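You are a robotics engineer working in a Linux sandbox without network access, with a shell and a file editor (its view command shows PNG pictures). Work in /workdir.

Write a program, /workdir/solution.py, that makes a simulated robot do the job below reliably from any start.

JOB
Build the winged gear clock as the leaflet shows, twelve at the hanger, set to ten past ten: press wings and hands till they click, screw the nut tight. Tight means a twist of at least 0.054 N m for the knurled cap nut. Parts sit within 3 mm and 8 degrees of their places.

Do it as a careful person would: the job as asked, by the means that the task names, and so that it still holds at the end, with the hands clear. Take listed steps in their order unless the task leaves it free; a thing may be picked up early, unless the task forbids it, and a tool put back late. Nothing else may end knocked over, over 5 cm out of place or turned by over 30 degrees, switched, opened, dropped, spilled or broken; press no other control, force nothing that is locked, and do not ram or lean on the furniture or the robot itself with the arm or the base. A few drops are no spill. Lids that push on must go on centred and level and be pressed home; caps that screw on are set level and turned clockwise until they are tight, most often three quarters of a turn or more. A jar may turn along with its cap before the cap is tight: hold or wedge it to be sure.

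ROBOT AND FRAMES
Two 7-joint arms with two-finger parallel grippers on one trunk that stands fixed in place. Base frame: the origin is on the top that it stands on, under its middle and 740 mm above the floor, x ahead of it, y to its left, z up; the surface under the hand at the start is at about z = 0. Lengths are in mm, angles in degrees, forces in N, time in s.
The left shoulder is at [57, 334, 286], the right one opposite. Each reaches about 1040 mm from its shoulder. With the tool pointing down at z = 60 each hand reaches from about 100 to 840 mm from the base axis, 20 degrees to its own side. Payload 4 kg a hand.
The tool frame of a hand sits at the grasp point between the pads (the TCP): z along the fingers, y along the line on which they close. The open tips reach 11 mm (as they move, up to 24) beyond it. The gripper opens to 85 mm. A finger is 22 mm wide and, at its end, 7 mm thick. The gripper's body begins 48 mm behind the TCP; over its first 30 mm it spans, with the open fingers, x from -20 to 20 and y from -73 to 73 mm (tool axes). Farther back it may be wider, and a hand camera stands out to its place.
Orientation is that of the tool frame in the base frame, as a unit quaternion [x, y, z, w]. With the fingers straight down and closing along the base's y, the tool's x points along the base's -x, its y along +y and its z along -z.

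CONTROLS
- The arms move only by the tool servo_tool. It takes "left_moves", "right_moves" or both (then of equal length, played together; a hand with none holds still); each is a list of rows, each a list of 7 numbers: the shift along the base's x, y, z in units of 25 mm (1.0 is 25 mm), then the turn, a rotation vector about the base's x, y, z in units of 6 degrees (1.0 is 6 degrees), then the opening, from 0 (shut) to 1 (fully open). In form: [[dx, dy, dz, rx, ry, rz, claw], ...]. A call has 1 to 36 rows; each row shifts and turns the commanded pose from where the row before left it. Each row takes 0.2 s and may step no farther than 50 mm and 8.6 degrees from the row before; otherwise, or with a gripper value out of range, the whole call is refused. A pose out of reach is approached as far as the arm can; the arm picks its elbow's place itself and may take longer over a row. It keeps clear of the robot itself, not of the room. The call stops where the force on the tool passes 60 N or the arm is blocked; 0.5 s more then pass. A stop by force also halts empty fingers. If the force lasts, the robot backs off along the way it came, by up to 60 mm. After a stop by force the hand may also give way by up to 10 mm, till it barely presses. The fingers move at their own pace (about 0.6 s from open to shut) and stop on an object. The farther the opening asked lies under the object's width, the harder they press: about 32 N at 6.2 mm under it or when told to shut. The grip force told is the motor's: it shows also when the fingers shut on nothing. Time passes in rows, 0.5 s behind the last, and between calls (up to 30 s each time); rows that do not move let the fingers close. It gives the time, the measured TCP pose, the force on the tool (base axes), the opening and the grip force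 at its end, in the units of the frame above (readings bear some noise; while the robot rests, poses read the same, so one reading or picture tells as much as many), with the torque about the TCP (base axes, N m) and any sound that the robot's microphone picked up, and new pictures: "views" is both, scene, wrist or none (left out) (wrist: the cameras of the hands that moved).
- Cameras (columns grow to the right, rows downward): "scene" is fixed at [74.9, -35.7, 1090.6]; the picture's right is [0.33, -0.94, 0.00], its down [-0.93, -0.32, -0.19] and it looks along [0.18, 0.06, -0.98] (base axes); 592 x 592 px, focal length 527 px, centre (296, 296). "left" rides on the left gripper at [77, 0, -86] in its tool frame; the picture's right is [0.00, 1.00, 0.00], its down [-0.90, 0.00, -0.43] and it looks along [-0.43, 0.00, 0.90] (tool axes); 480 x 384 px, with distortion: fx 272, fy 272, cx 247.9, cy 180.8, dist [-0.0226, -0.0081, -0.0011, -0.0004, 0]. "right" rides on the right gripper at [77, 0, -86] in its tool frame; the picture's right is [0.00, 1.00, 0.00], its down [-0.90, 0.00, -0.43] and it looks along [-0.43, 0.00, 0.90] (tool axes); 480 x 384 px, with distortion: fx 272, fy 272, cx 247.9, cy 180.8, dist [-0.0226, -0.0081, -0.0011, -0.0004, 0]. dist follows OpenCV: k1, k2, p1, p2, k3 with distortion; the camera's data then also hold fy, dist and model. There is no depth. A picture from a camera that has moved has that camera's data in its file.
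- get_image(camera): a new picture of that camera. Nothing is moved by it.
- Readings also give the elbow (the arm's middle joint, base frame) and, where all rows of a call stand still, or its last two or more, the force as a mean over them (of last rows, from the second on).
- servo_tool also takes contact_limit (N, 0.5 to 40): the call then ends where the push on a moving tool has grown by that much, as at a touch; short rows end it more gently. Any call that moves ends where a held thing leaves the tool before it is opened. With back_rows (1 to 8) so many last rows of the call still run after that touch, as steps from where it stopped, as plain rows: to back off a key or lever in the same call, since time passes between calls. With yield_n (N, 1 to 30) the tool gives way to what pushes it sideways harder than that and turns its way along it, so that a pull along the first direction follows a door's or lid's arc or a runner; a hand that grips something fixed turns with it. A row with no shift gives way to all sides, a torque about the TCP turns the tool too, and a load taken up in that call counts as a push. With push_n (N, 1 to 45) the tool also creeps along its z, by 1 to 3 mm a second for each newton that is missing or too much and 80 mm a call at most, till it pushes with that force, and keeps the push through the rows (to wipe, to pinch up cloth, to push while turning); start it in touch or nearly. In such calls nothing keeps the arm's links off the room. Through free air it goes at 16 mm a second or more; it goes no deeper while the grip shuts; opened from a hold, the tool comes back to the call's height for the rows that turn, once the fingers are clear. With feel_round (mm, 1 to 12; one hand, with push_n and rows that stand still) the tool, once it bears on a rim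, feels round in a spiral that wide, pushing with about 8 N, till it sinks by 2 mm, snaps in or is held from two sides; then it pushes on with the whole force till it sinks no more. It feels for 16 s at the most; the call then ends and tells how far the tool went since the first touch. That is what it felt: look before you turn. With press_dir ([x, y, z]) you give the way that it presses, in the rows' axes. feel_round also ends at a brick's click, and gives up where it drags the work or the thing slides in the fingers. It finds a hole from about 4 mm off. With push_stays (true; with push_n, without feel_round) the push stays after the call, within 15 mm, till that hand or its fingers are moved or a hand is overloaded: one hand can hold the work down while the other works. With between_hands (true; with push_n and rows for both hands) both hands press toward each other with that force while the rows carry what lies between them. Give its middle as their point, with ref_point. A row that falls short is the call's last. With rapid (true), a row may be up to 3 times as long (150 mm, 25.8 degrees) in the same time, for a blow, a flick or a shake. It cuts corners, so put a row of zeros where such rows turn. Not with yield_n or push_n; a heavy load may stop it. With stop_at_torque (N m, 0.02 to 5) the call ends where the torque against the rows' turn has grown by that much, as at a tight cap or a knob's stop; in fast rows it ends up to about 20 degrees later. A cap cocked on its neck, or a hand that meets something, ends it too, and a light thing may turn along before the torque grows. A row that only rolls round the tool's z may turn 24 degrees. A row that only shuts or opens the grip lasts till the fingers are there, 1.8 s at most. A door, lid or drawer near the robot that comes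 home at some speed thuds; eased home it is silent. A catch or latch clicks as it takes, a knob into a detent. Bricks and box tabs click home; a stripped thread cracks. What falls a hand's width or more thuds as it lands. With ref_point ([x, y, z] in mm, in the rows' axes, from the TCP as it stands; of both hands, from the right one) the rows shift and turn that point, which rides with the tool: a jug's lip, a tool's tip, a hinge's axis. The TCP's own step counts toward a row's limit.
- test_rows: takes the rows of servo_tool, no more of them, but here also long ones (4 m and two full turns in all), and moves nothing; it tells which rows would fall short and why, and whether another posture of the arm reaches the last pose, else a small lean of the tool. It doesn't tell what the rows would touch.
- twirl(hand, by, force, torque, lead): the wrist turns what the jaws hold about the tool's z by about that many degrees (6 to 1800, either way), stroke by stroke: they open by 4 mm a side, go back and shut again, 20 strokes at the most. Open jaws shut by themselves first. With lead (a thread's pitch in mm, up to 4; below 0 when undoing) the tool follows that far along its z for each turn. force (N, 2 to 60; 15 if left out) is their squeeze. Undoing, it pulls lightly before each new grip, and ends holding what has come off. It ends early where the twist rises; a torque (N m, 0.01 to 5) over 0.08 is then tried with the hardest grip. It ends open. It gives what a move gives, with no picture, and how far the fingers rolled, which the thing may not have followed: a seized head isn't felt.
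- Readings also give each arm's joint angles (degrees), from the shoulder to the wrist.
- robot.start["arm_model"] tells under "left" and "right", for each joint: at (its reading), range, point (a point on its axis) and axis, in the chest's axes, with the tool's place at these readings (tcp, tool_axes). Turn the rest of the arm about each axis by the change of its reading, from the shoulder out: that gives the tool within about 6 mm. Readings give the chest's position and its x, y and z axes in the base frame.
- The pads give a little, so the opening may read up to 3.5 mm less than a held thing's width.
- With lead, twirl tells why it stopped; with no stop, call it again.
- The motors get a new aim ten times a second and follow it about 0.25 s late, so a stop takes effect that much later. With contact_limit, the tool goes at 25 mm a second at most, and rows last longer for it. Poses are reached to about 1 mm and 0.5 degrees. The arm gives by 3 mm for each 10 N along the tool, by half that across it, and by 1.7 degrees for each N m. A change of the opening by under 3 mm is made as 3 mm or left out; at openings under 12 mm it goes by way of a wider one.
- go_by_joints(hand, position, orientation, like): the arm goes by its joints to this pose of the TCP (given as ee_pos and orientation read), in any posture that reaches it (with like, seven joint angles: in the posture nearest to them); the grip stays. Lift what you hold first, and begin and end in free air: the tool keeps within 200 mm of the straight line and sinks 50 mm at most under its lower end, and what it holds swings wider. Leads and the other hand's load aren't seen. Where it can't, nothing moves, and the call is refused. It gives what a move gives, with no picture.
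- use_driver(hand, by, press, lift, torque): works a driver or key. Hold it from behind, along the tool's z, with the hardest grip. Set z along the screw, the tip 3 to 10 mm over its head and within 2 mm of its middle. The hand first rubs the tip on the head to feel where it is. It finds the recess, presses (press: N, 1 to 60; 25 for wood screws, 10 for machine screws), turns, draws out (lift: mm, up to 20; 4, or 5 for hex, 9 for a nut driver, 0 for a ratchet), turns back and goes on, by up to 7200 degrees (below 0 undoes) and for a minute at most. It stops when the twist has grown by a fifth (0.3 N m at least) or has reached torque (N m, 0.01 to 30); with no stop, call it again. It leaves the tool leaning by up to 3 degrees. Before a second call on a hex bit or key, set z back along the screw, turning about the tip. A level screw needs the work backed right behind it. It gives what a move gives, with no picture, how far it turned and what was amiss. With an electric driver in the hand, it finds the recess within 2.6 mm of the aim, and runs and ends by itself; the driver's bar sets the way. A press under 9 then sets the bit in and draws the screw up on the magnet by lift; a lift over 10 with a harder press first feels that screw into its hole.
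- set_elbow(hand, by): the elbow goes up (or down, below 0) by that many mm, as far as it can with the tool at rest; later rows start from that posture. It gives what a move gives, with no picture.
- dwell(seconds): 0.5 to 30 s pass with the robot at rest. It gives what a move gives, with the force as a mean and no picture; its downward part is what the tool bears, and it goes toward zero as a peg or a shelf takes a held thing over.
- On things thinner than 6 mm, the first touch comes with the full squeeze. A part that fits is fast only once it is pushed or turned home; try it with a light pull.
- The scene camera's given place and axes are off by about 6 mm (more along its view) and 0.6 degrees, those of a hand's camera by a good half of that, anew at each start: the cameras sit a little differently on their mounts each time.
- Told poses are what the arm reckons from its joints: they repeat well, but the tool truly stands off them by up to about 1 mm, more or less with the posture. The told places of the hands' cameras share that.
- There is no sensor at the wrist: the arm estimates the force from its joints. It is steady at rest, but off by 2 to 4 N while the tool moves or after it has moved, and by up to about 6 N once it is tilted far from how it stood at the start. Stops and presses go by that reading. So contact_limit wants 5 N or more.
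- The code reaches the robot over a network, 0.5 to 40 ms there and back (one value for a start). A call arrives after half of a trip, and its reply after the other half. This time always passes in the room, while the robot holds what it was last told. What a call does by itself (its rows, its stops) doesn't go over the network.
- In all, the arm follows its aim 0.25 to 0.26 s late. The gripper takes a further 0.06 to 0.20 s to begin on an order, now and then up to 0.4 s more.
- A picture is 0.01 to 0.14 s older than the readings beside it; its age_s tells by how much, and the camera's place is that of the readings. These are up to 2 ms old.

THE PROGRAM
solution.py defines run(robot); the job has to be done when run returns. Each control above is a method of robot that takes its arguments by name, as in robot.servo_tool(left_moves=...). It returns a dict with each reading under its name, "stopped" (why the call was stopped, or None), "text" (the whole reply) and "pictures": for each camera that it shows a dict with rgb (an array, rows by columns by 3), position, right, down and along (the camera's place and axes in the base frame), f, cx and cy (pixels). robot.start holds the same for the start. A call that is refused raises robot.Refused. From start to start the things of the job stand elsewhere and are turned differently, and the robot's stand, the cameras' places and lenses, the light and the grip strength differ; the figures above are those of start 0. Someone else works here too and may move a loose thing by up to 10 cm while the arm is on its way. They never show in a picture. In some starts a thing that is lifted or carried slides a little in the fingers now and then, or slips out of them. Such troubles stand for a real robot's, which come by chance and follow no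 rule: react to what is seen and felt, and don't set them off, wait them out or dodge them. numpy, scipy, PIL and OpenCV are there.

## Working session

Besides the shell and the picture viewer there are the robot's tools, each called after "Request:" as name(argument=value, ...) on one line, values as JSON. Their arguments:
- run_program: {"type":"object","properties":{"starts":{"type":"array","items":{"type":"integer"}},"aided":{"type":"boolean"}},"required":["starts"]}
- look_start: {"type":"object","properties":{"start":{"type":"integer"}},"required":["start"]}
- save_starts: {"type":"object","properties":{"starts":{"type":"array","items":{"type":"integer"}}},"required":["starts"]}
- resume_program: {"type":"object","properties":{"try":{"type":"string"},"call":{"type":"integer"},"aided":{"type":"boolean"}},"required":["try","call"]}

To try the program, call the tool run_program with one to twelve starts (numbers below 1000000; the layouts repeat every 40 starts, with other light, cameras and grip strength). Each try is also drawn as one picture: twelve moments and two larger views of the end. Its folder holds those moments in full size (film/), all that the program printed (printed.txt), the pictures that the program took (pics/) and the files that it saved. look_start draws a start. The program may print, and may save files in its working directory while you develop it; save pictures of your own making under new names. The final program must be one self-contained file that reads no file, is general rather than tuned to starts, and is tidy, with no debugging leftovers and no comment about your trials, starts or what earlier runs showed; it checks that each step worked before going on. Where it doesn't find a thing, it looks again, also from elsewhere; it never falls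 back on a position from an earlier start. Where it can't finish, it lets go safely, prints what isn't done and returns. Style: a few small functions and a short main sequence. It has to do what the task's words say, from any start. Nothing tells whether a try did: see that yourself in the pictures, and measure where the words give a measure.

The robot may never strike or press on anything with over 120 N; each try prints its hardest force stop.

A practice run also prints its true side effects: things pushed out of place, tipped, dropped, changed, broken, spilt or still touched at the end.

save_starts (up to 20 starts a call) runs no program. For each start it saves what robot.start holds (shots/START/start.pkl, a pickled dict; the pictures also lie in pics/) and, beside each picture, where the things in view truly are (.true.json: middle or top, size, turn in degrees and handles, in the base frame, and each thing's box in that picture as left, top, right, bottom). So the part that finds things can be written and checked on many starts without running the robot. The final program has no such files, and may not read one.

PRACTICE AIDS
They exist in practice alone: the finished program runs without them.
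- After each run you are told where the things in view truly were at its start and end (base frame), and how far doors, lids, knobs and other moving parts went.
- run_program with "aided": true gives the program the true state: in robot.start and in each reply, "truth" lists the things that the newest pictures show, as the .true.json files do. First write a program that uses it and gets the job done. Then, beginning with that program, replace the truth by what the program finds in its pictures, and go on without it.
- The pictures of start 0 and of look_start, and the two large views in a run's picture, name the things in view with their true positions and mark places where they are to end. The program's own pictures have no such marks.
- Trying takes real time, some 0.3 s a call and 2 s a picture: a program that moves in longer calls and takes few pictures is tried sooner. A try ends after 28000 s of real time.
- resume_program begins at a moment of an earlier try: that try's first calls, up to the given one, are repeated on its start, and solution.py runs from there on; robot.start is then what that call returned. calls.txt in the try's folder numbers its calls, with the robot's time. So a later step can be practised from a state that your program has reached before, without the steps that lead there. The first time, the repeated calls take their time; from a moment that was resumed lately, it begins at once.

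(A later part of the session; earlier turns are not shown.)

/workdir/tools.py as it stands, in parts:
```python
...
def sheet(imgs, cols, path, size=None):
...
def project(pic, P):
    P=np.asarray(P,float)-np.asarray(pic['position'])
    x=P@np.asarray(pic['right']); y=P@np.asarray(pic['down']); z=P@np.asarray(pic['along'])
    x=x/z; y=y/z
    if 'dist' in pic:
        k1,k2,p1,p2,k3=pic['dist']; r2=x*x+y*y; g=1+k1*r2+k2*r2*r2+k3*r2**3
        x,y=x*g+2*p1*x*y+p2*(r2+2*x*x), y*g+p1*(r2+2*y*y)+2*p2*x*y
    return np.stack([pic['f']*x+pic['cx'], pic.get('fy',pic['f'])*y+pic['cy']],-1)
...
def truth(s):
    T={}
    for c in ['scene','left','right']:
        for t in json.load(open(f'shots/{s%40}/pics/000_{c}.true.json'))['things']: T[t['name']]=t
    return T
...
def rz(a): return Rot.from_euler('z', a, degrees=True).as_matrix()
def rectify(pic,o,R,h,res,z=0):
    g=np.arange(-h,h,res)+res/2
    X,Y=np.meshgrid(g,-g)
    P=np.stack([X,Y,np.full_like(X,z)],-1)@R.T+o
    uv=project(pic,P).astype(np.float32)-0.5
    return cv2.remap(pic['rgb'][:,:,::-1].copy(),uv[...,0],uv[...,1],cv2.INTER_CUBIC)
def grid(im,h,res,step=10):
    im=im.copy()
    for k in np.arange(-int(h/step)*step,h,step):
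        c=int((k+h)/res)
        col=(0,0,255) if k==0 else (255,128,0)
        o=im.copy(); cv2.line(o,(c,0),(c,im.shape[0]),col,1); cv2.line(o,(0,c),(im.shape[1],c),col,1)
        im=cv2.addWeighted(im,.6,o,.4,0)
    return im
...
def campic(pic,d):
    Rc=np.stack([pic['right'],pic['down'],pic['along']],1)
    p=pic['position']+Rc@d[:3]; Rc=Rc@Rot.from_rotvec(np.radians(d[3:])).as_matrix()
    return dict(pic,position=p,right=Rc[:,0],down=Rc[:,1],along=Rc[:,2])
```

View /workdir/v/a.png

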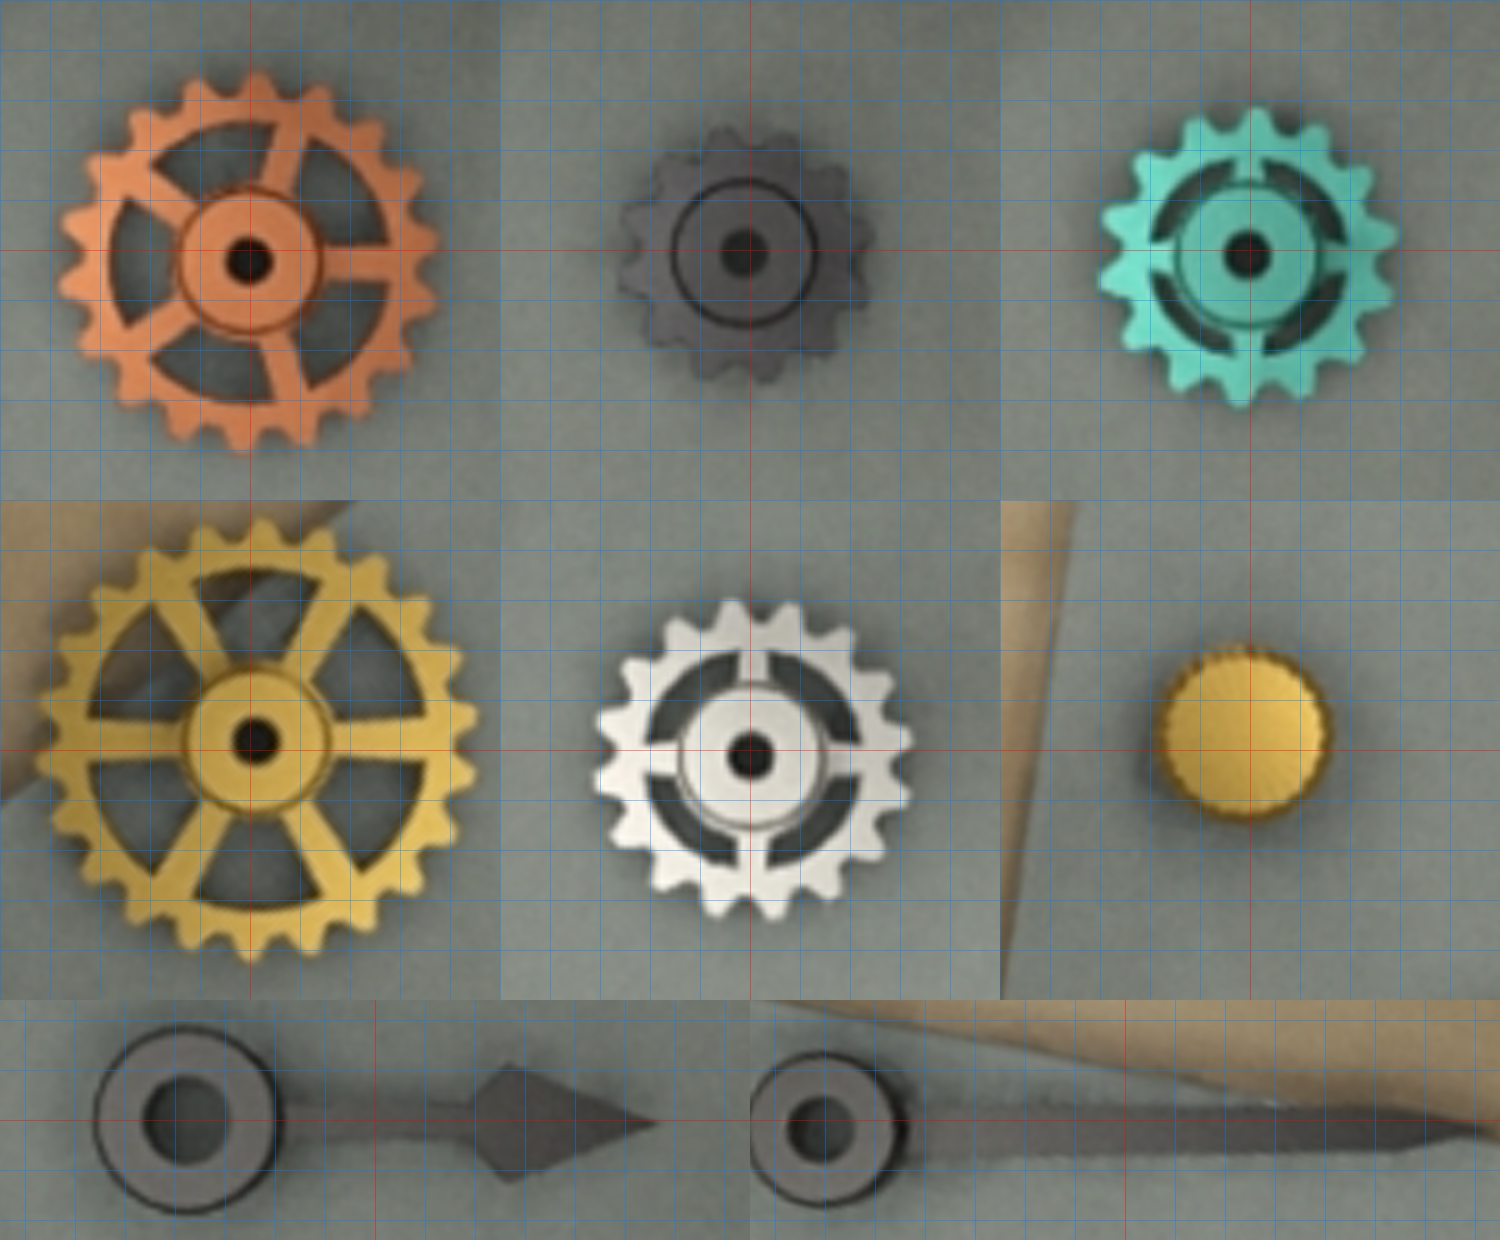

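View /workdir/v/b.png

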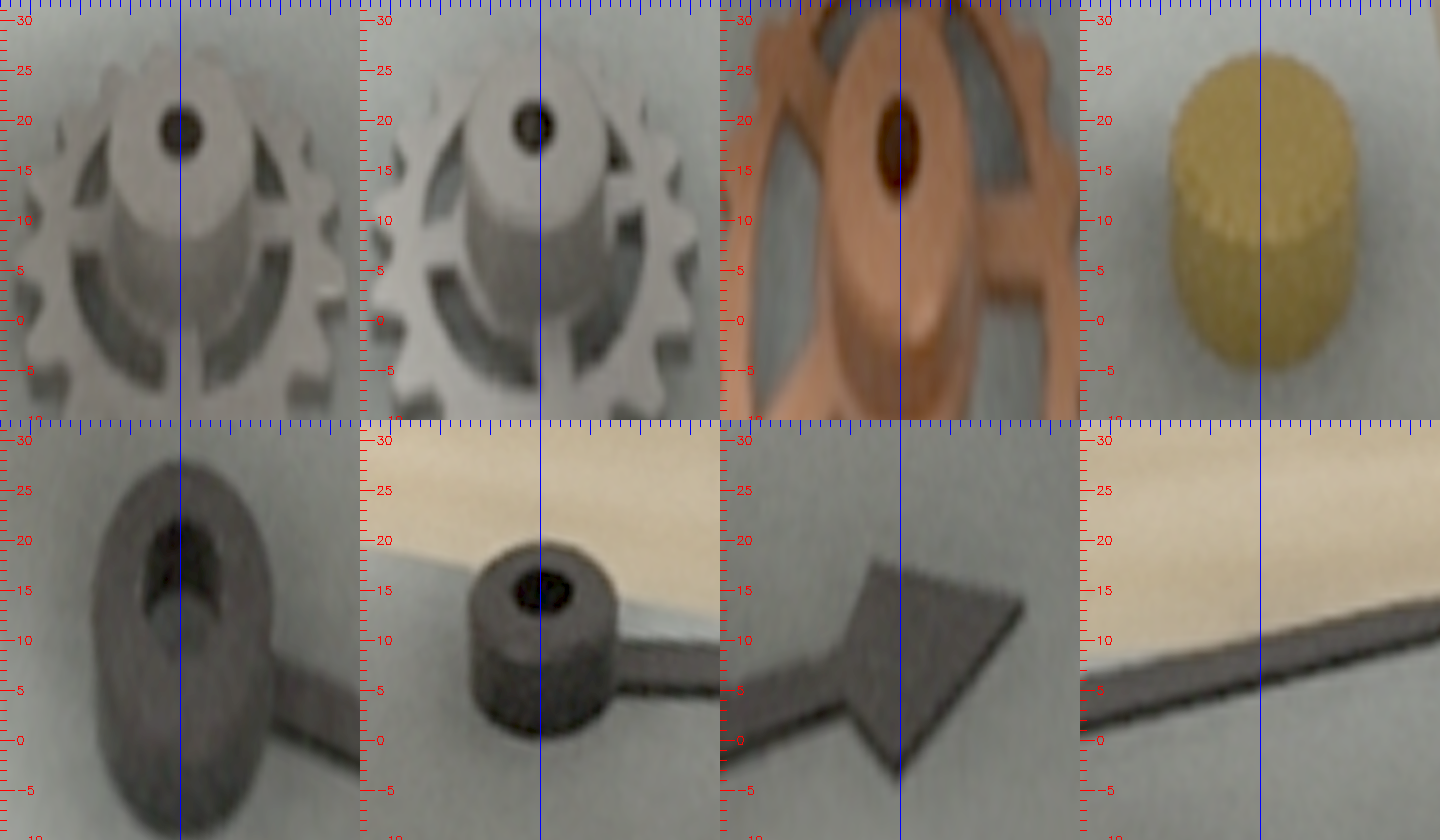

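```bash
cd /workdir; python3 -c "
from tools import *
log=pickle.load(open('runs/006_start4/log.pkl','rb'))
x,pics=pickle.load(open('ba4L.pkl','rb'))
ims=[]
for i in (16,7):
    l=log[i];pic=campic(l['pic'],x[3:9])
    R=l['R']@np.array([[0,1,0],[0,0,1],[1,0,0]]).T
    im=rectify(pic,l['p']+l['R']@[11,0,-20],R,65,0.17)
    im=(255*(im/255.)**.5).astype(np.uint8)
    ims.append(grid(im,65,.17,10))
sheet(ims,2,'v/a.png')
log=pickle.load(open('runs/005_start4/log.pkl','rb'))
T=truth(4)
pic=campic(log[43]['pic'],x[3:9])
A,Rr=np.meshgrid(np.radians(np.arange(-15,345,.12)),np.arange(80,54,-.14))
P=np.stack([Rr*np.sin(A),Rr*np.cos(A),0*A+19],-1)@rz(104).T+[289,479.5,0]
uv=project(pic,P).astype(np.float32)-.5
im=cv2.remap(pic['rgb'][:,:,::-1].copy(),uv[...,0],uv[...,1],cv2.INTER_CUBIC)
for k in range(0,3000,250): cv2.line(im,(k+125,0),(k+125,20),(0,0,255))
for r in range(55,80,5): cv2.line(im,(0,int((80-r)/.14)),(3000,int((80-r)/.14)),(255,0,0))
a=cv2.imread('v/a.png')[:,:1500]
cv2.imwrite('v/a.png',np.vstack([a,im[:,:1500],im[:,1500:3000]]))
x,pics=pickle.load(open('ba4.pkl','rb'))
from scipy.ndimage import map_coordinates
for i,R0,dx,dy in ((16,19,-.1,-1.1),(20,13,-.5,-.3),(22,15,-.3,-.5),(25,22,.6,.9),(28,16,.1,-.7)):
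    t=T[log[i]['name']]; pic=campic(log[i]['pic'],x[3:9])
    a=np.radians(np.arange(360)); P=np.stack([(R0-1.1)*np.cos(a)+dx,(R0-1.1)*np.sin(a)+dy,0*a+10.5],-1)@rz(t['yaw']).T+[*t['centre'][:2],0]
    uv=project(pic,P)-.5; im=pic['rgb'].astype(float); g=[map_coordinates(im[...,c],uv.T[::-1],order=1) for c in range(3)]
    g={16:g[0]-g[2],20:-g[1],22:g[1]-g[0],25:g[0]-g[2],28:g[0]}[i]
    F=np.fft.rfft(g); n=8+abs(F[8:40]).argmax(); print(t['name'],n,(-np.angle(F[n])/2/np.pi)%1)
"
```

```text
copper gear 18 0.3636553338696493
small black gear 12 0.3715415236120726
verdigris gear 14 0.36783766196319684
large brass gear 22 0.3912786823133928
steel gear 16 0.367688363376059
```

View /workdir/v/a.png

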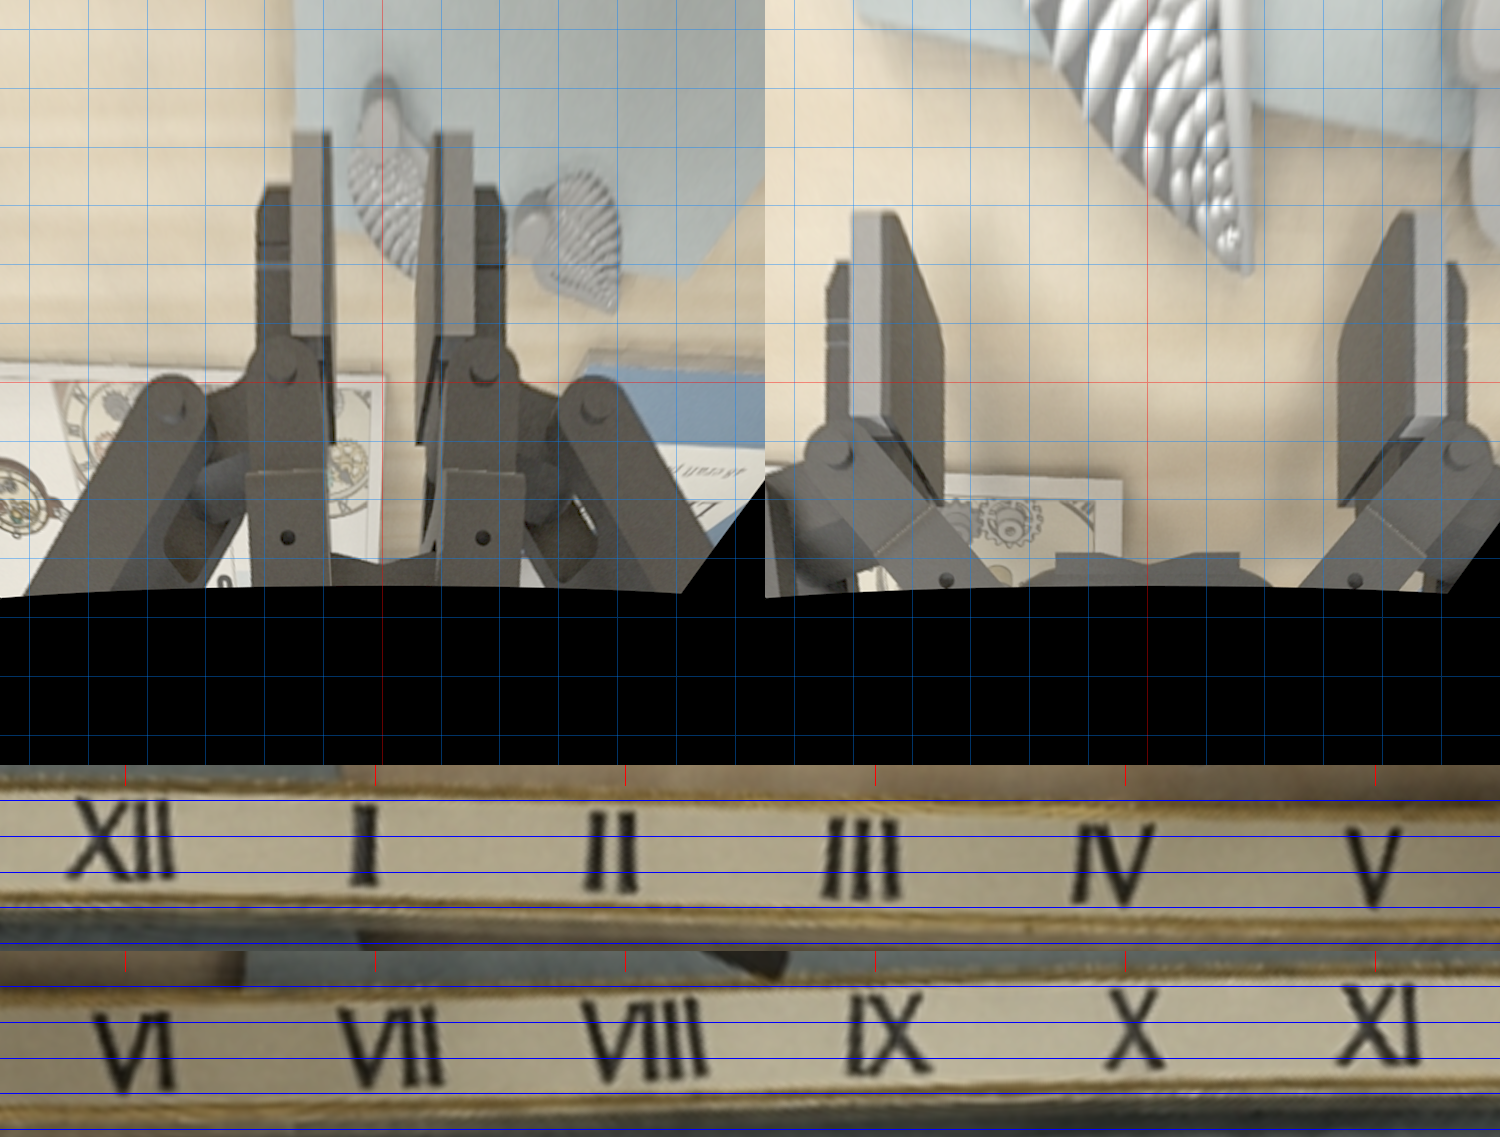

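```bash
cd /workdir; mkdir -p src; cat > src/a_base.py <<'EOF'
"""Builds the winged gear clock with two arms and their hand cameras."""
import itertools

import cv2
import numpy as np
from scipy.optimize import least_squares
from scipy.spatial.transform import Rotation

# ---------------------------------------------------------------- frames (4 x 4 matrices; mm and degrees)

UP = np.array([0.0, 0.0, 1.0])


def frame(at=(0, 0, 0), turn=(0, 0, 0)):
    """Frames from origins and rotation vectors; either may be a stack."""
    at, turn = np.broadcast_arrays(np.asarray(at, float), np.asarray(turn, float))
    out = np.zeros(at.shape[:-1] + (4, 4))
    out[..., :3, :3] = Rotation.from_rotvec(np.radians(turn).reshape(-1, 3)).as_matrix().reshape(at.shape + (3,))
    out[..., :3, 3], out[..., 3, 3] = at, 1
    return out


def spin(angle, axis=2):
    return frame(turn=np.multiply.outer(angle, np.eye(3)[axis]))


def moved(pose, by):
    """The pose shifted along the base's axes."""
    return frame(by) @ pose


def apply(pose, points):
    return np.asarray(points, float) @ np.swapaxes(pose[..., :3, :3], -1, -2) + pose[..., None, :3, 3]


def origin(pose):
    return pose[..., :3, 3]


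def turn_of(pose):
    return Rotation.from_matrix(pose[..., :3, :3]).as_rotvec(degrees=True)


def yaw_of(pose):
    return np.degrees(np.arctan2(pose[..., 1, 0] - pose[..., 0, 1], pose[..., 0, 0] + pose[..., 1, 1]))


def tilt_of(pose):
    return np.degrees(np.arccos(np.clip(pose[..., 2, 2], -1, 1)))


def lean_of(pose):
    """The shortest turn that takes the base's z to the pose's z."""
    return turn_of(pose @ spin(-yaw_of(pose)))


def wrap(angle, period=360):
    return (angle + period / 2) % period - period / 2


def unit(v):
    return v / (length(v)[..., None] + 1e-9)


def length(v):
    return np.linalg.norm(v, axis=-1)


def polar(radius, angle):
    angle = np.radians(angle)
    return np.stack([radius * np.cos(angle), radius * np.sin(angle)], -1)


inv = np.linalg.inv
DOWN = spin(180, 1)
EOF
cat > src/d_arm.py <<'EOF'


# ---------------------------------------------------------------- arms

UPPER_ARM, FOREARM, HAND, JAWS = 420.8, 314.4, 309.5, 85.0
CAMERA = frame((77, 0, -86), (0, -25.5, 0)) @ spin(90)


class Arm:
    """One arm, kept in the posture with the elbow up, so that it stays off the walls."""

    def __init__(self, robot, side):
        self.robot, self.side = robot, side
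        self.sign = 1 if side == "left" else -1
        self.shoulder = np.add(robot.start["chest position"], robot.start["arm_model"][side]["point"][0]) + 128.3 * UP
        self.mount = np.eye(4)
        self.opening = JAWS
        self.read(robot.start)
        self.aim = self.pose

    def read(self, reply):
        self.pose = frame(reply[self.side + "_ee_pos"],
                          Rotation.from_quat(reply[self.side + "_orientation"]).as_rotvec(degrees=True))
        self.width = reply[self.side + "_gripper_width"]
        self.force = np.array(reply[self.side + "_ft_force"])
        self.joints = np.array(reply[self.side + "_joint angles"])
        return reply

    def posture(self, pose):
        """The joint angles, near enough, that bring the tool to the pose, and the wrist's distance."""
        wrist = origin(pose) - HAND * pose[..., :3, 2] - self.shoulder
        span, bearing = length(wrist), np.degrees(np.arctan2(wrist[..., 1], wrist[..., 0]))

        def corner(a, b, c):
            return np.degrees(np.arccos(np.clip((a * a + b * b - c * c) / (2 * a * b), -1, 1)))

        lift = np.degrees(np.arccos(wrist[..., 2] / span)) - corner(UPPER_ARM, span, FOREARM)
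        elbow = 180 - corner(UPPER_ARM, FOREARM, span)
        local = spin(-bearing) @ pose
        bend = np.degrees(np.arctan2(local[..., 0, 2], local[..., 2, 2])) % 360 - lift - elbow
        roll = 180 - yaw_of(local @ DOWN) % 360
        return np.stack([-self.sign * bearing, lift, 0 * lift, elbow, 0 * lift, bend, self.sign * roll], -1), span

    def strain(self, pose):
        """How awkward the pose is for the arm; infinite where it is out of reach."""
        joints, span = self.posture(pose)
        bearing = np.radians(-self.sign * joints[..., 0])
        aside = np.degrees(np.abs(pose[..., 1, 2] * np.cos(bearing) - pose[..., 0, 2] * np.sin(bearing)))
        bend, roll = np.abs(joints[..., 5]), np.abs(joints[..., 6]) + aside * 30 / (np.abs(joints[..., 5]) + 20)
        fine = (span > 254) & (span < 722) & (bend < 110) & (roll < 155) & (np.abs(joints[..., 0]) < 115)
        return np.where(fine, (roll / 155) ** 4 + (aside / 30) ** 2 + np.exp((254 - span) / 15)
                        + np.exp((span - 722) / 25), np.inf)

    def rows(self, poses):
        """Rows that lead from the present aim through the poses."""
        rows, last = [], self.aim
        for pose in poses:
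            shift, turn = origin(pose) - origin(last), turn_of(pose @ inv(last))
            count = int(max(length(shift) / 45, length(turn) / 8.4)) + 1
            rows += [np.r_[shift / count / 25, turn / count / 6, self.opening / JAWS].tolist()] * count
            last = pose
        return rows

    def move(self, *poses, opening=None, **options):
        self.opening = self.opening if opening is None else float(np.clip(opening, 0, JAWS))
        rows = self.rows(poses or [self.aim])
        self.aim = poses[-1] if poses else self.aim
        for first in range(0, len(rows), 36):
            reply = self.read(self.robot.servo_tool(**{self.side + "_moves": rows[first:first + 36]}, **options))
            if reply["stopped"]:
                self.aim = self.pose
                break
        return reply

    def route(self, goal, height):
        """Up to the height, across without winding the wrist to its end, and down to the goal."""
        ends = [moved(pose, UP * max(0, height - pose[2, 3])) for pose in (self.aim, goal)]
        rolls = [self.sign * self.posture(pose)[0][6] for pose in ends]
        leans = [lean_of(pose @ DOWN) for pose in ends]
        count = int(max(length(origin(ends[1]) - origin(ends[0])) / 38, abs(rolls[1] - rolls[0]) / 6.5,
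                        length(leans[1] - leans[0]) / 5)) + 1
        poses = []
        for share in np.arange(1, count) / count:
            def between(a, b):
                return a + share * (b - a)

            pose = frame(between(*map(origin, ends)), between(*leans))
            wrist = origin(pose) + HAND * pose[:3, 2] - self.shoulder
            out = np.sqrt(max(0, 258 ** 2 - wrist[2] ** 2)) - length(wrist[:2])
            pose = moved(pose, unit(wrist * [1, 1, 0]) * max(0, out))
            poses.append(pose @ spin(np.degrees(np.arctan2(wrist[1], wrist[0])) + 180 - between(*rolls)) @ DOWN)
        return [ends[0], *poses, ends[1], goal]

    def unfold(self, goal):
        """Goes by the joints into the elbow-up posture."""
        self.read(self.robot.go_by_joints(hand=self.side, position=origin(goal).tolist(),
                                          orientation=Rotation.from_matrix(goal[:3, :3]).as_quat().tolist(),
                                          like=self.posture(goal)[0].tolist()))
        self.aim = self.pose

    def outward(self, bearing, reach, height):
        """The pose with the fingers down and the wrist unwound, at a bearing from the shoulder."""
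        return frame(np.r_[self.shoulder[:2] + polar(reach, bearing), height]) @ spin(bearing + 180) @ DOWN
EOF
cat > body.py <<'EOF'

import pickle
def run(robot):
    arms=[Arm(robot,'left'),Arm(robot,'right')]
    L,R=arms
    T={t['name']:t for t in robot.start['truth']}
    log=[]
    def I(v): return np.round(v).astype(int).tolist()
    def go(A,name,goal,h):
        r=A.move(*A.route(goal,h))
        q=A.posture(goal)[0]
        print(name,A.side,I(origin(goal)),'err',np.round(origin(A.pose)-origin(goal),1),'q',I(q),'dq',I(A.joints-q),r['stopped'] or '')
        if abs(A.joints[2])>25:
            A.read(robot.set_elbow(hand=A.side,by=300)); print('   elbow',I(A.joints-q),np.round(origin(A.pose)-origin(goal),1))
    def shot(A,name):
        r=robot.get_image(camera=A.side)
        log.append(dict(name=name,side=A.side,pic=r['pictures'][A.side],pose=A.pose,joints=A.joints,width=A.width,truth=r['truth']))
        T.update({t['name']:t for t in r['truth']})
    park={L:L.outward(0,330,430),R:R.outward(-70,300,400)}
    at={}
    def use(A):
        B=L if A is R else R
        if length(origin(B.aim)-origin(park[B]))>5: go(B,'park',park[B],200)
    def view(name,target,dist,pitches,avoid=None,side=None):
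        best=(np.inf,)
        for A in arms:
            if side and A.side!=side: continue
            for yaw in range(0,360,15):
                for pitch in pitches:
                    P=spin(yaw)@spin(pitch,1)@DOWN
                    C=P@CAMERA
                    P=moved(P,target-dist*C[:3,2]-origin(C))
                    c=A.strain(P)+abs(pitch-pitches[0])/15+length(origin(P)-A.shoulder)/300+(A.side!=at.get('side'))*.5+abs(wrap(yaw-yaw_of(A.aim@DOWN)))/200
                    if origin(P@CAMERA)[0]>500: c+=3
                    if avoid is not None and C[:3,2]@avoid>np.cos(np.radians(28)): c+=20
                    if c<best[0]: best=(c,A,P)
        if best[0]==np.inf: print('no view',name); return None
        _,A,P=best; use(A); at['side']=A.side
        go(A,name,P,110); shot(A,name)
        return (P@CAMERA)[:3,2]
    for A in arms:
        A.move(moved(A.aim,[min(0,380-A.aim[0,3]),0,400-A.aim[2,3]]))
    for A in (R,L):
        print(A.side,I(A.joints)); A.unfold(park[A]); print('unfold',I(A.joints),I(A.posture(park[A])[0]),np.round(origin(A.pose)-origin(park[A]),1))
    for A,ys in ((L,(330,40)),(R,(-560,-260))):
        use(A)
        for k,y in enumerate(ys):
            for x,yaw in [(350,180),(450,180)][::1 if k==0 else -1]:
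                P=frame([x,y,250])@spin(yaw)@spin(0 if x<400 else 25,1)@DOWN
                go(A,'survey',P,250); shot(A,'survey')
    t=T['clock plaque']; c=np.array(t['centre'])+spin(t['yaw'])[:3,:3]@[0,-9.5,-10]
    for A in (R,L):
        use(A)
        for roll,pitch,d in ((-130,0,210),(-45,0,260),(45,12,200),(130,0,210)):
            best=(np.inf,)
            b=np.degrees(np.arctan2(*(c-A.shoulder)[1::-1]))
            for out in (0,10,-10,20,-20,30):
                P=spin(b)@spin(out,1)@spin(180-roll)@spin(pitch,1)@DOWN; C=P@CAMERA
                P=moved(P,c-d*C[:3,2]-origin(C)); k=A.strain(P)+abs(out)/10
                if k<best[0]: best=(k,P)
            if best[0]<np.inf: go(A,'plaque',best[1],110); shot(A,'plaque')
        at['side']=A.side
    for n in ['numeral ring','left wing','right wing','copper gear','small black gear','verdigris gear','hour hand','large brass gear','steel gear','knurled cap nut','minute hand']:
        if n not in T: print('missing',n); continue
        d=250 if 'ring' in n else 175
        v=view(n,np.array(T[n]['centre']),d,(0,12,-12,24,-24))
        view(n,np.array(T[n]['centre']),d,(0,12,-12,24,-24),avoid=v,side=at['side'])
    pickle.dump(log,open('log.pkl','wb'))
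EOF
cat src/a_base.py src/d_arm.py body.py > solution.py
```

```text
(no output)
```

Request:
run_program(starts=[7], aided=true)

```text
start 7: the program ran to its end; ended at 173 s after 96 calls; force stops 0; side effects: none; picture: runs/007_start7/film.png
truly, at the start (base frame, mm): clock plaque middle [351.0, 99.0, 32.0], turned 46.0 degrees; numeral ring middle [217.0, 469.0, 13.0], turned -116.0 degrees; large brass gear middle [310.0, -239.0, 14.0], turned 72.0 degrees; copper gear middle [200.0, -118.0, 14.0], turned -92.0 degrees; steel gear middle [341.0, -178.0, 14.0], turned -89.0 degrees; verdigris gear middle [308.0, -300.0, 10.0], turned -47.0 degrees; small black gear middle [249.0, -206.0, 14.0], turned -167.0 degrees; hour hand middle [279.0, -151.0, 12.0], turned -179.0 degrees; minute hand middle [400.0, -136.0, 12.0], turned -179.0 degrees; left wing middle [425.0, 508.0, 10.0], turned -27.0 degrees; right wing middle [399.0, 373.0, 14.0], turned -33.0 degrees; knurled cap nut middle [391.0, -281.0, 15.0], turned -156.0 degrees; ring board middle [292.0, 378.0, 4.0], turned -85.0 degrees; clock leaflet middle [631.0, 91.0, 133.0], turned -91.0 degrees; gear board middle [321.0, -187.0, 4.0], turned -89.0 degrees; floral paper pad middle [630.0, -275.0, 6.0], turned -88.0 degrees
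truly, at the end (base frame, mm): clock plaque middle [351.0, 99.0, 32.0], turned 46.0 degrees; numeral ring middle [217.0, 469.0, 13.0], turned -116.0 degrees; large brass gear middle [310.0, -239.0, 14.0], turned 72.0 degrees; copper gear middle [200.0, -118.0, 14.0], turned -92.0 degrees; steel gear middle [341.0, -178.0, 14.0], turned -89.0 degrees; verdigris gear middle [308.0, -300.0, 10.0], turned -47.0 degrees; small black gear middle [249.0, -206.0, 14.0], turned -167.0 degrees; hour hand middle [279.0, -151.0, 12.0], turned -179.0 degrees; minute hand middle [400.0, -136.0, 12.0], turned -179.0 degrees; left wing middle [425.0, 508.0, 10.0], turned -27.0 degrees; right wing middle [399.0, 373.0, 14.0], turned -33.0 degrees; knurled cap nut middle [391.0, -281.0, 15.0], turned -156.0 degrees; gear board middle [321.0, -187.0, 4.0], turned -89.0 degrees; floral paper pad middle [630.0, -275.0, 6.0], turned -88.0 degrees; clock leaflet middle [631.0, 91.0, 133.0], turned -91.0 degrees; ring board middle [292.0, 378.0, 4.0], turned -85.0 degrees
 left [424, 507, 82] err [2.1 0.4 0.3] q [-26, 31, 0, 112, 0, 36, -19] dq [15, 1, 22, 0, -19, 2, 18] 
left wing left [424, 509, 82] err [ 1.8  1.5 -0.1] q [-26, 31, 0, 112, 0, 36, 56] dq [1, 0, 2, 0, -2, 0, 1] 
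right wing left [398, 374, 86] err [ 1.4 -0.3 -0.6] q [-7, 25, 0, 124, 0, 31, 37] dq [1, 0, 1, 0, 0, 0, 0] 
right wing left [398, 372, 86] err [ 1.2  0.2 -0.4] q [-7, 25, 0, 124, 0, 31, -38] dq [16, 1, 21, 0, -17, 1, 17] 
copper gear left [198, -118, 86] err [ 1.7 -0.3  0.1] q [73, 37, 0, 100, 0, 44, -88] dq [6, 0, 10, 0, -8, 1, 7] 
copper gear left [199, -117, 86] err [ 2.5  1.4 -0.7] q [73, 37, 0, 100, 0, 44, -13] dq [-6, 1, -9, 0, 8, 0, -7] 
small black gear left [248, -205, 86] err [2.5 0.7 0.4] q [71, 47, 0, 78, 0, 56, -11] dq [-5, 1, -9, 0, 8, 0, -6] 
small black gear left [250, -205, 86] err [2.9 1.7 0.1] q [70, 47, 0, 77, 0, 56, 65] dq [-15, 3, -27, -1, 24, 3, -17] 
   elbow [-3, 0, -5, 0, 4, 0, -3] [ 2.6  1.3 -0.3]
park left [390, 330, 430] err [3.  1.  0.7] q [0, 2, 0, 82, 0, 96, 0] dq [27, 0, 29, 0, -1, 0, 2] 
   elbow [27, 0, 29, 0, -1, 0, 2] [3.  0.7 0.7]
verdigris gear right [307, -299, 82] err [ 0.2 -0.7  0.1] q [7, 19, 0, 140, 0, 21, -67] dq [10, 0, 13, 0, -11, 0, 12] 
verdigris gear right [306, -300, 82] err [ 0.1 -1.6 -0.3] q [7, 19, 0, 140, 0, 21, 8] dq [-2, 0, -2, 0, 2, 0, -1] 
hour hand right [277, -151, 84] err [ 0.2 -0.6 -0.2] q [39, 21, 0, 134, 0, 25, -24] dq [-5, 0, -5, 0, 5, 0, -5] 
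hour hand right [279, -153, 84] err [-0.6 -1.3  0.1] q [39, 21, 0, 134, 0, 25, 51] dq [-17, 2, -21, 0, 18, 1, -19] 
large brass gear right [310, -241, 86] err [-0.6 -1.  -0.1] q [20, 19, 0, 137, 0, 24, 70] dq [-18, 2, -21, 0, 17, 1, -18] 
large brass gear right [308, -239, 86] err [-0.1 -1.  -0.1] q [20, 19, 0, 137, 0, 24, -5] dq [-5, 0, -5, 0, 3, 0, -3] 
steel gear right [339, -178, 86] err [ 0.2 -0.4  0.4] q [28, 23, 0, 128, 0, 29, -13] dq [-4, 0, -5, 0, 4, 0, -4] 
steel gear right [341, -180, 86] err [-1.2 -0.7  0.2] q [28, 24, 0, 128, 0, 29, 62] dq [-18, 2, -24, 0, 20, 2, -20] 
knurled cap nut right [391, -283, 87] err [-0.5 -1.3  0.5] q [8, 25, 0, 125, 0, 30, 82] dq [-19, 2, -24, -1, 20, 2, -20] 
knurled cap nut right [389, -281, 87] err [-0.4 -1.  -0.2] q [8, 25, 0, 125, 0, 30, 7] dq [-5, 0, -5, 0, 4, 0, -3] 
minute hand right [398, -136, 84] err [-0.3 -1.7  0. ] q [30, 30, 0, 115, 0, 35, -15] dq [-4, 0, -5, 0, 5, 0, -4] 
minute hand right [400, -138, 84] err [-0.6 -1.5  0.2] q [30, 30, 0, 115, 0, 35, 60] dq [-18, 3, -24, -1, 21, 2, -20]
```

```bash
cd /workdir; head -42 runs/007_start7/printed.txt; python3 -c "
from tools import *
log=pickle.load(open('runs/007_start7/log.pkl','rb'))
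sheet([l['pic']['rgb'][:,:,::-1] for l in log[:16]],4,'v/a.png',(400,320))
"
```

```text
right [13, 14, -32, 75, 8, 92, 136]
unfold [-69, -2, 2, 91, 0, 91, 0] [-70, -2, 0, 91, 0, 91, 0] [-0.5  0.  -0.3]
left [110, -36, 66, 90, 33, 104, 140]
unfold [1, 2, 1, 82, 0, 96, 0] [0, 2, 0, 82, 0, 96, 0] [-0.2  0.  -0.3]
survey left [350, 330, 250] err [-0.6 -0.3  0.4] q [0, 2, 0, 116, 0, 62, 0] dq [1, 0, 1, 0, 0, 0, 0] 
survey left [450, 330, 250] err [0.4 0.1 0.3] q [0, 0, 0, 124, 0, 31, 0] dq [1, 0, 1, 0, 0, 0, -1] 
survey left [450, 40, 250] err [0.  0.  0.6] q [48, 16, 0, 104, 0, 42, -48] dq [-12, 1, -15, 0, 32, 5, -22] 
survey left [350, 40, 250] err [ 0.  -0.4  1. ] q [45, 17, 0, 97, 0, 66, -45] dq [-17, 2, -22, -1, 7, 1, -8] 
park left [390, 330, 430] err [-0.4  0.8  0.5] q [0, 2, 0, 82, 0, 96, 0] dq [-4, 0, -4, 0, 0, 0, 0] 
survey right [350, -560, 250] err [ 0.1  0.1 -0.1] q [-38, 12, 0, 104, 0, 64, 38] dq [-14, 1, -17, -1, 4, 0, -5] 
survey right [450, -560, 250] err [ 0.3  0.  -0.1] q [-42, 11, 0, 111, 0, 38, 42] dq [-18, 1, -22, -1, -17, 1, 9] 
survey right [450, -260, 250] err [ 0.6 -0.5  0.4] q [15, 1, 0, 123, 0, 32, -15] dq [-38, 1, -38, -1, 14, 0, -10] 
   elbow [-38, 1, -38, -1, 14, 0, -10] [ 0.6 -0.3  0.5]
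survey right [350, -260, 250] err [ 0.6 -0.7  0.4] q [14, 3, 0, 115, 0, 62, -14] dq [-36, 2, -38, -1, 3, 0, -3] 
   elbow [-36, 2, -38, -1, 3, 0, -3] [ 0.7 -0.7  0.3]
plaque right [344, 91, 126] err [ 0.3  0.2 -0. ] q [56, 37, 0, 89, 0, 54, 129] dq [-32, 16, -61, -1, 48, 15, -37] 
   elbow [-8, 1, -13, 0, 10, 0, -8] [ 0.4  0.3 -0. ]
plaque right [352, 127, 171] err [-0.2 -0.  -0.4] q [57, 38, 0, 78, 0, 64, 42] dq [5, 0, 9, 0, -6, 0, 5] 
plaque right [347, 91, 116] err [-0.3 -0.3  0.1] q [61, 34, 0, 99, 0, 39, -52] dq [24, 4, 37, 1, -20, 2, 20] 
   elbow [11, 0, 17, 1, -1, 0, 3] [-0.   0.   0.3]
plaque right [361, 79, 126] err [0.  0.2 0.4] q [54, 37, 0, 89, 0, 54, -129] dq [20, 3, 34, 1, -25, 4, 21] 
   elbow [4, 0, 7, 0, -5, 1, 4] [0.3 0.5 1.3]
park right [163, -612, 400] err [ 0.3 -0.1  0.2] q [-70, -2, 0, 91, 0, 91, 0] dq [103, -27, 65, 2, 26, 8, -37] 
   elbow [74, -7, 64, 1, 8, 1, -10] [1.2 0.1 0.9]
plaque left [358, 106, 126] err [0.8 0.7 0.9] q [37, 23, 0, 116, 0, 41, -128] dq [-7, 1, -9, -1, 6, 1, -6] 
plaque left [393, 96, 171] err [0.6 0.2 0.2] q [35, 22, 0, 106, 0, 52, -42] dq [-23, 3, -32, -1, 17, 2, -17] 
   elbow [-17, 2, -23, -1, 12, 1, -12] [ 0.5 -0.   0.3]
plaque left [357, 103, 116] err [0.5 0.8 0.7] q [29, 21, 0, 124, 0, 28, 54] dq [-36, 9, -49, -1, 27, 3, -30] 
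   elbow [-8, 0, -9, 0, -14, 1, 11] [0.3 1.  0.9]
plaque left [345, 90, 126] err [0.7 1.8 1.1] q [40, 23, 0, 116, 0, 41, 128] dq [-18, 2, -24, -1, 14, 2, -14] 
numeral ring left [202, 496, 153] err [ 0.7 -0.   0.1] q [-49, 3, 0, 138, 0, 39, -71] dq [34, -1, 36, 1, -2, 0, 3] 
   elbow [34, -1, 35, 1, -2, 0, 3] [ 0.7 -0.2  0.1]
numeral ring left [239, 491, 153] err [ 0.8  0.4 -0.5] q [-42, 5, 0, 135, 0, 40, -3] dq [24, 0, 26, 1, -3, 0, 4] 
   elbow [24, 0, 26, 1, -3, 0, 4] [ 0.8  0.4 -0.3]
left wing left [424, 507, 82] err [2.1 0.4 0.3] q [-26, 31, 0, 112, 0, 36, -19] dq [15, 1, 22, 0, -19, 2, 18] 
left wing left [424, 509, 82] err [ 1.8  1.5 -0.1] q [-26, 31, 0, 112, 0, 36, 56] dq [1, 0, 2, 0, -2, 0, 1] 
right wing left [398, 374, 86] err [ 1.4 -0.3 -0.6] q [-7, 25, 0, 124, 0, 31, 37] dq [1, 0, 1, 0, 0, 0, 0] 
right wing left [398, 372, 86] err [ 1.2  0.2 -0.4] q [-7, 25, 0, 124, 0, 31, -38] dq [16, 1, 21, 0, -17, 1, 17] 
copper gear left [198, -118, 86] err [ 1.7 -0.3  0.1] q [73, 37, 0, 100, 0, 44, -88] dq [6, 0, 10, 0, -8, 1, 7] 
copper gear left [199, -117, 86] err [ 2.5  1.4 -0.7] q [73, 37, 0, 100, 0, 44, -13] dq [-6, 1, -9, 0, 8, 0, -7] 
small black gear left [248, -205, 86] err [2.5 0.7 0.4] q [71, 47, 0, 78, 0, 56, -11] dq [-5, 1, -9, 0, 8, 0, -6] 
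small black gear left [250, -205, 86] err [2.9 1.7 0.1] q [70, 47, 0, 77, 0, 56, 65] dq [-15, 3, -27, -1, 24, 3, -17] 
```

View /workdir/v/a.png

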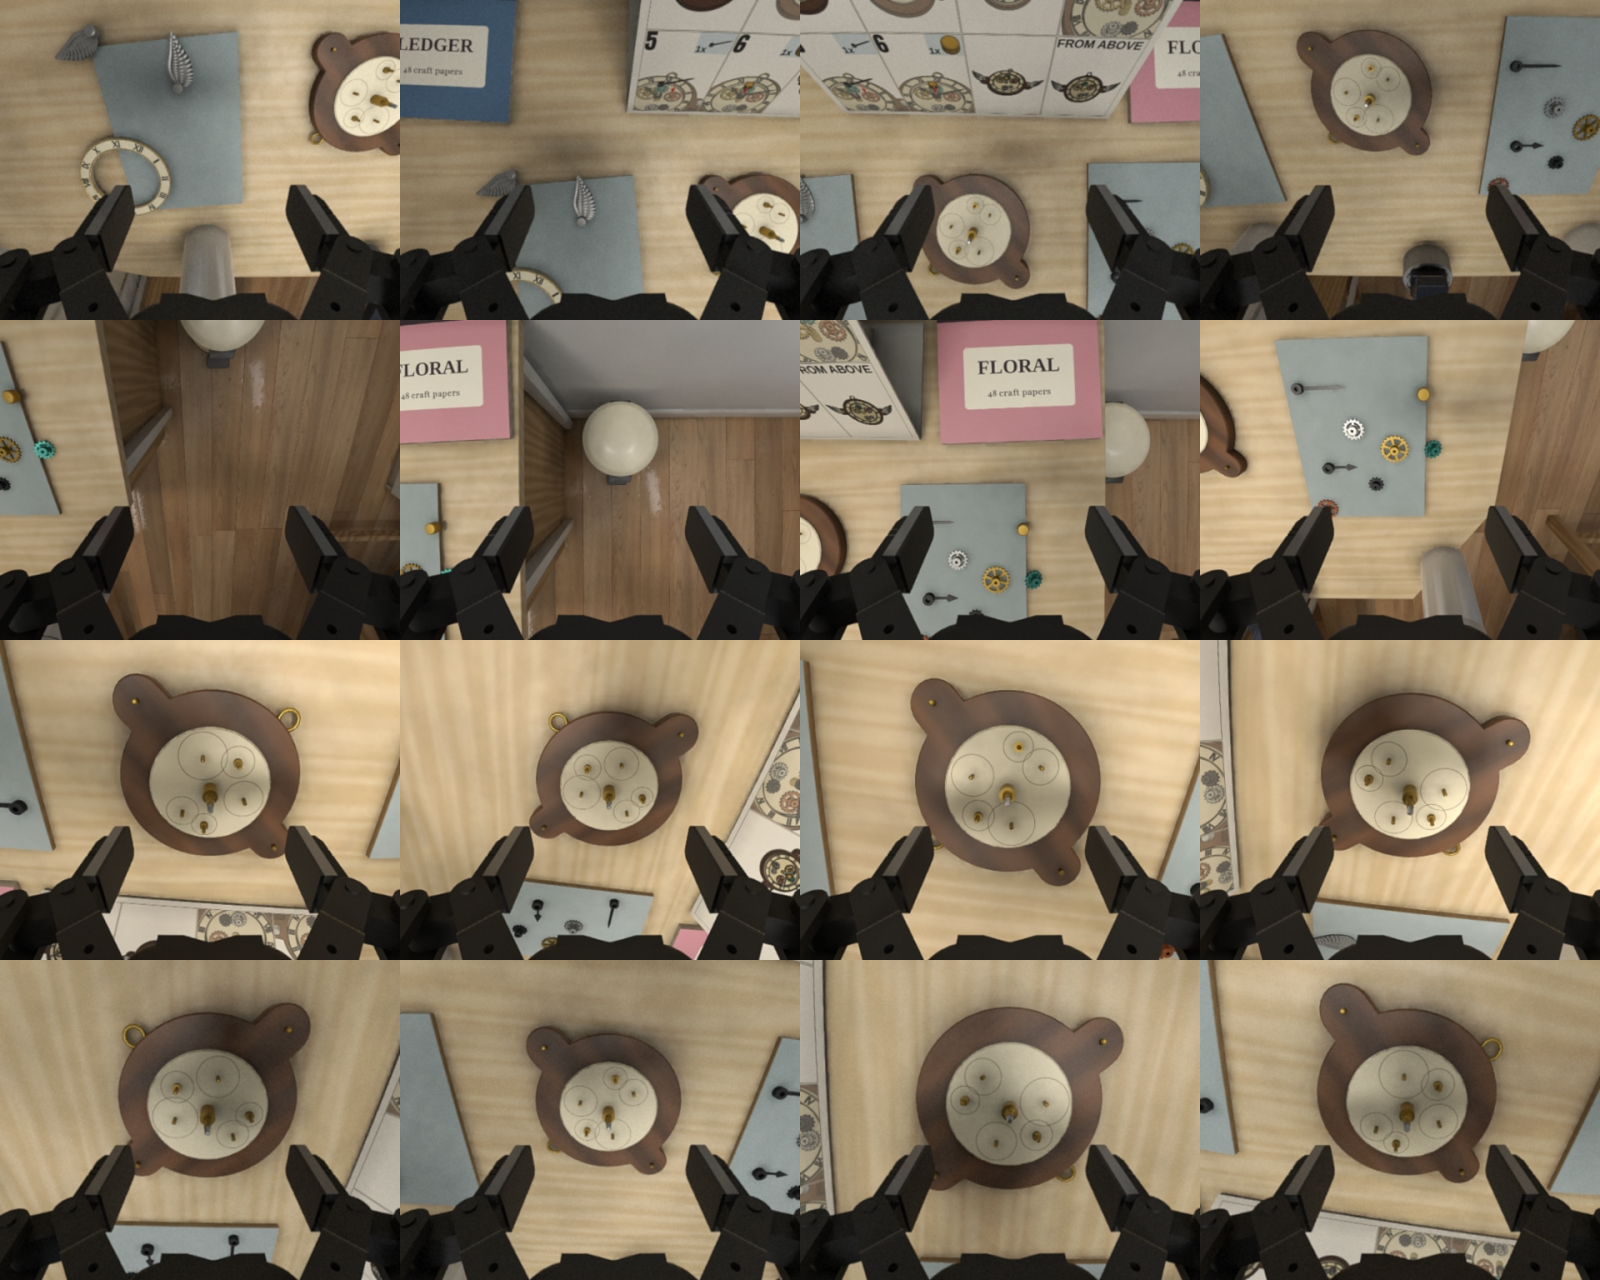

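```bash
cd /workdir; python3 - <<'EOF'
s=open('src/d_arm.py').read()
a=s.index('    def route('); b=s.index('    def outward(')
s=s[:a]+'''    def swing(self, goal):
        """Goes by the joints to the goal, in the elbow-up posture."""
        self.read(self.robot.go_by_joints(hand=self.side, position=origin(goal).tolist(),
                                          orientation=Rotation.from_matrix(goal[:3, :3]).as_quat().tolist(),
                                          like=self.posture(goal)[0].tolist()))
        self.aim = self.pose

    def route(self, start, goal):
        """Poses on the straight way to the goal, bent round the shoulder, that unwind the wrist evenly."""
        ends = start, goal
        rolls = [self.sign * self.posture(pose)[0][6] for pose in ends]
        leans = [lean_of(pose @ DOWN) for pose in ends]
        count = int(length(origin(goal) - origin(start)) / 230) + 1
        poses = []
        for share in np.arange(1, count) / count:
            def between(a, b):
                return a + share * (b - a)

            pose = frame(between(*map(origin, ends)), between(*leans))
            wrist = origin(pose) + HAND * pose[:3, 2] - self.shoulder
            out = np.sqrt(max(0, 258 ** 2 - wrist[2] ** 2)) - length(wrist[:2])
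            pose = moved(pose, unit(wrist * [1, 1, 0]) * max(0, out))
            poses.append(pose @ spin(np.degrees(np.arctan2(wrist[1], wrist[0])) + 180 - between(*rolls)) @ DOWN)
        return poses + [goal]

    def travel(self, goal, height):
        """Up to the height, across, and down to the goal."""
        start, over = (moved(pose, UP * max(0, height - pose[2, 3])) for pose in (self.aim, goal))
        if self.aim[2, 3] < height - 5:
            self.move(start)
        for pose in self.route(start, over):
            self.swing(pose)
        if goal[2, 3] < height:
            self.move(goal)

'''+s[b:]
open('src/d_arm.py','w').write(s)
s=open('body.py').read()
a=s.index('        r=A.move(*A.route'); b=s.index('    def shot')
s=s[:a]+'''        try: A.travel(goal,h)
        except robot.Refused as e: print('REFUSED',name,A.side,I(origin(goal)),I(A.posture(goal)[0]),e); return
        q=A.posture(goal)[0]
        if abs(A.joints-q).max()>20 or length(origin(A.pose)-origin(goal))>1.5: print(name,A.side,I(origin(goal)),'err',np.round(origin(A.pose)-origin(goal),1),'q',I(q),'dq',I(A.joints-q))
'''+s[b:]
s=s.replace("print(A.side,I(A.joints)); A.unfold(park[A]); print('unfold',I(A.joints),I(A.posture(park[A])[0]),np.round(origin(A.pose)-origin(park[A]),1))","A.swing(park[A])")
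s=s.replace("[(350,180),(450,180)]","[(310,180),(440,180)]").replace("frame([x,y,250])","frame([x,y,260])").replace("0 if x<400 else 25","0 if x<400 else 12").replace("go(A,name,P,110)","go(A,name,P,80 if name in at.get('last','') else 110); at['last']=name")
open('body.py','w').write(s)
EOF
cat src/a_base.py src/d_arm.py body.py > solution.py
```

```text
(no output)
```

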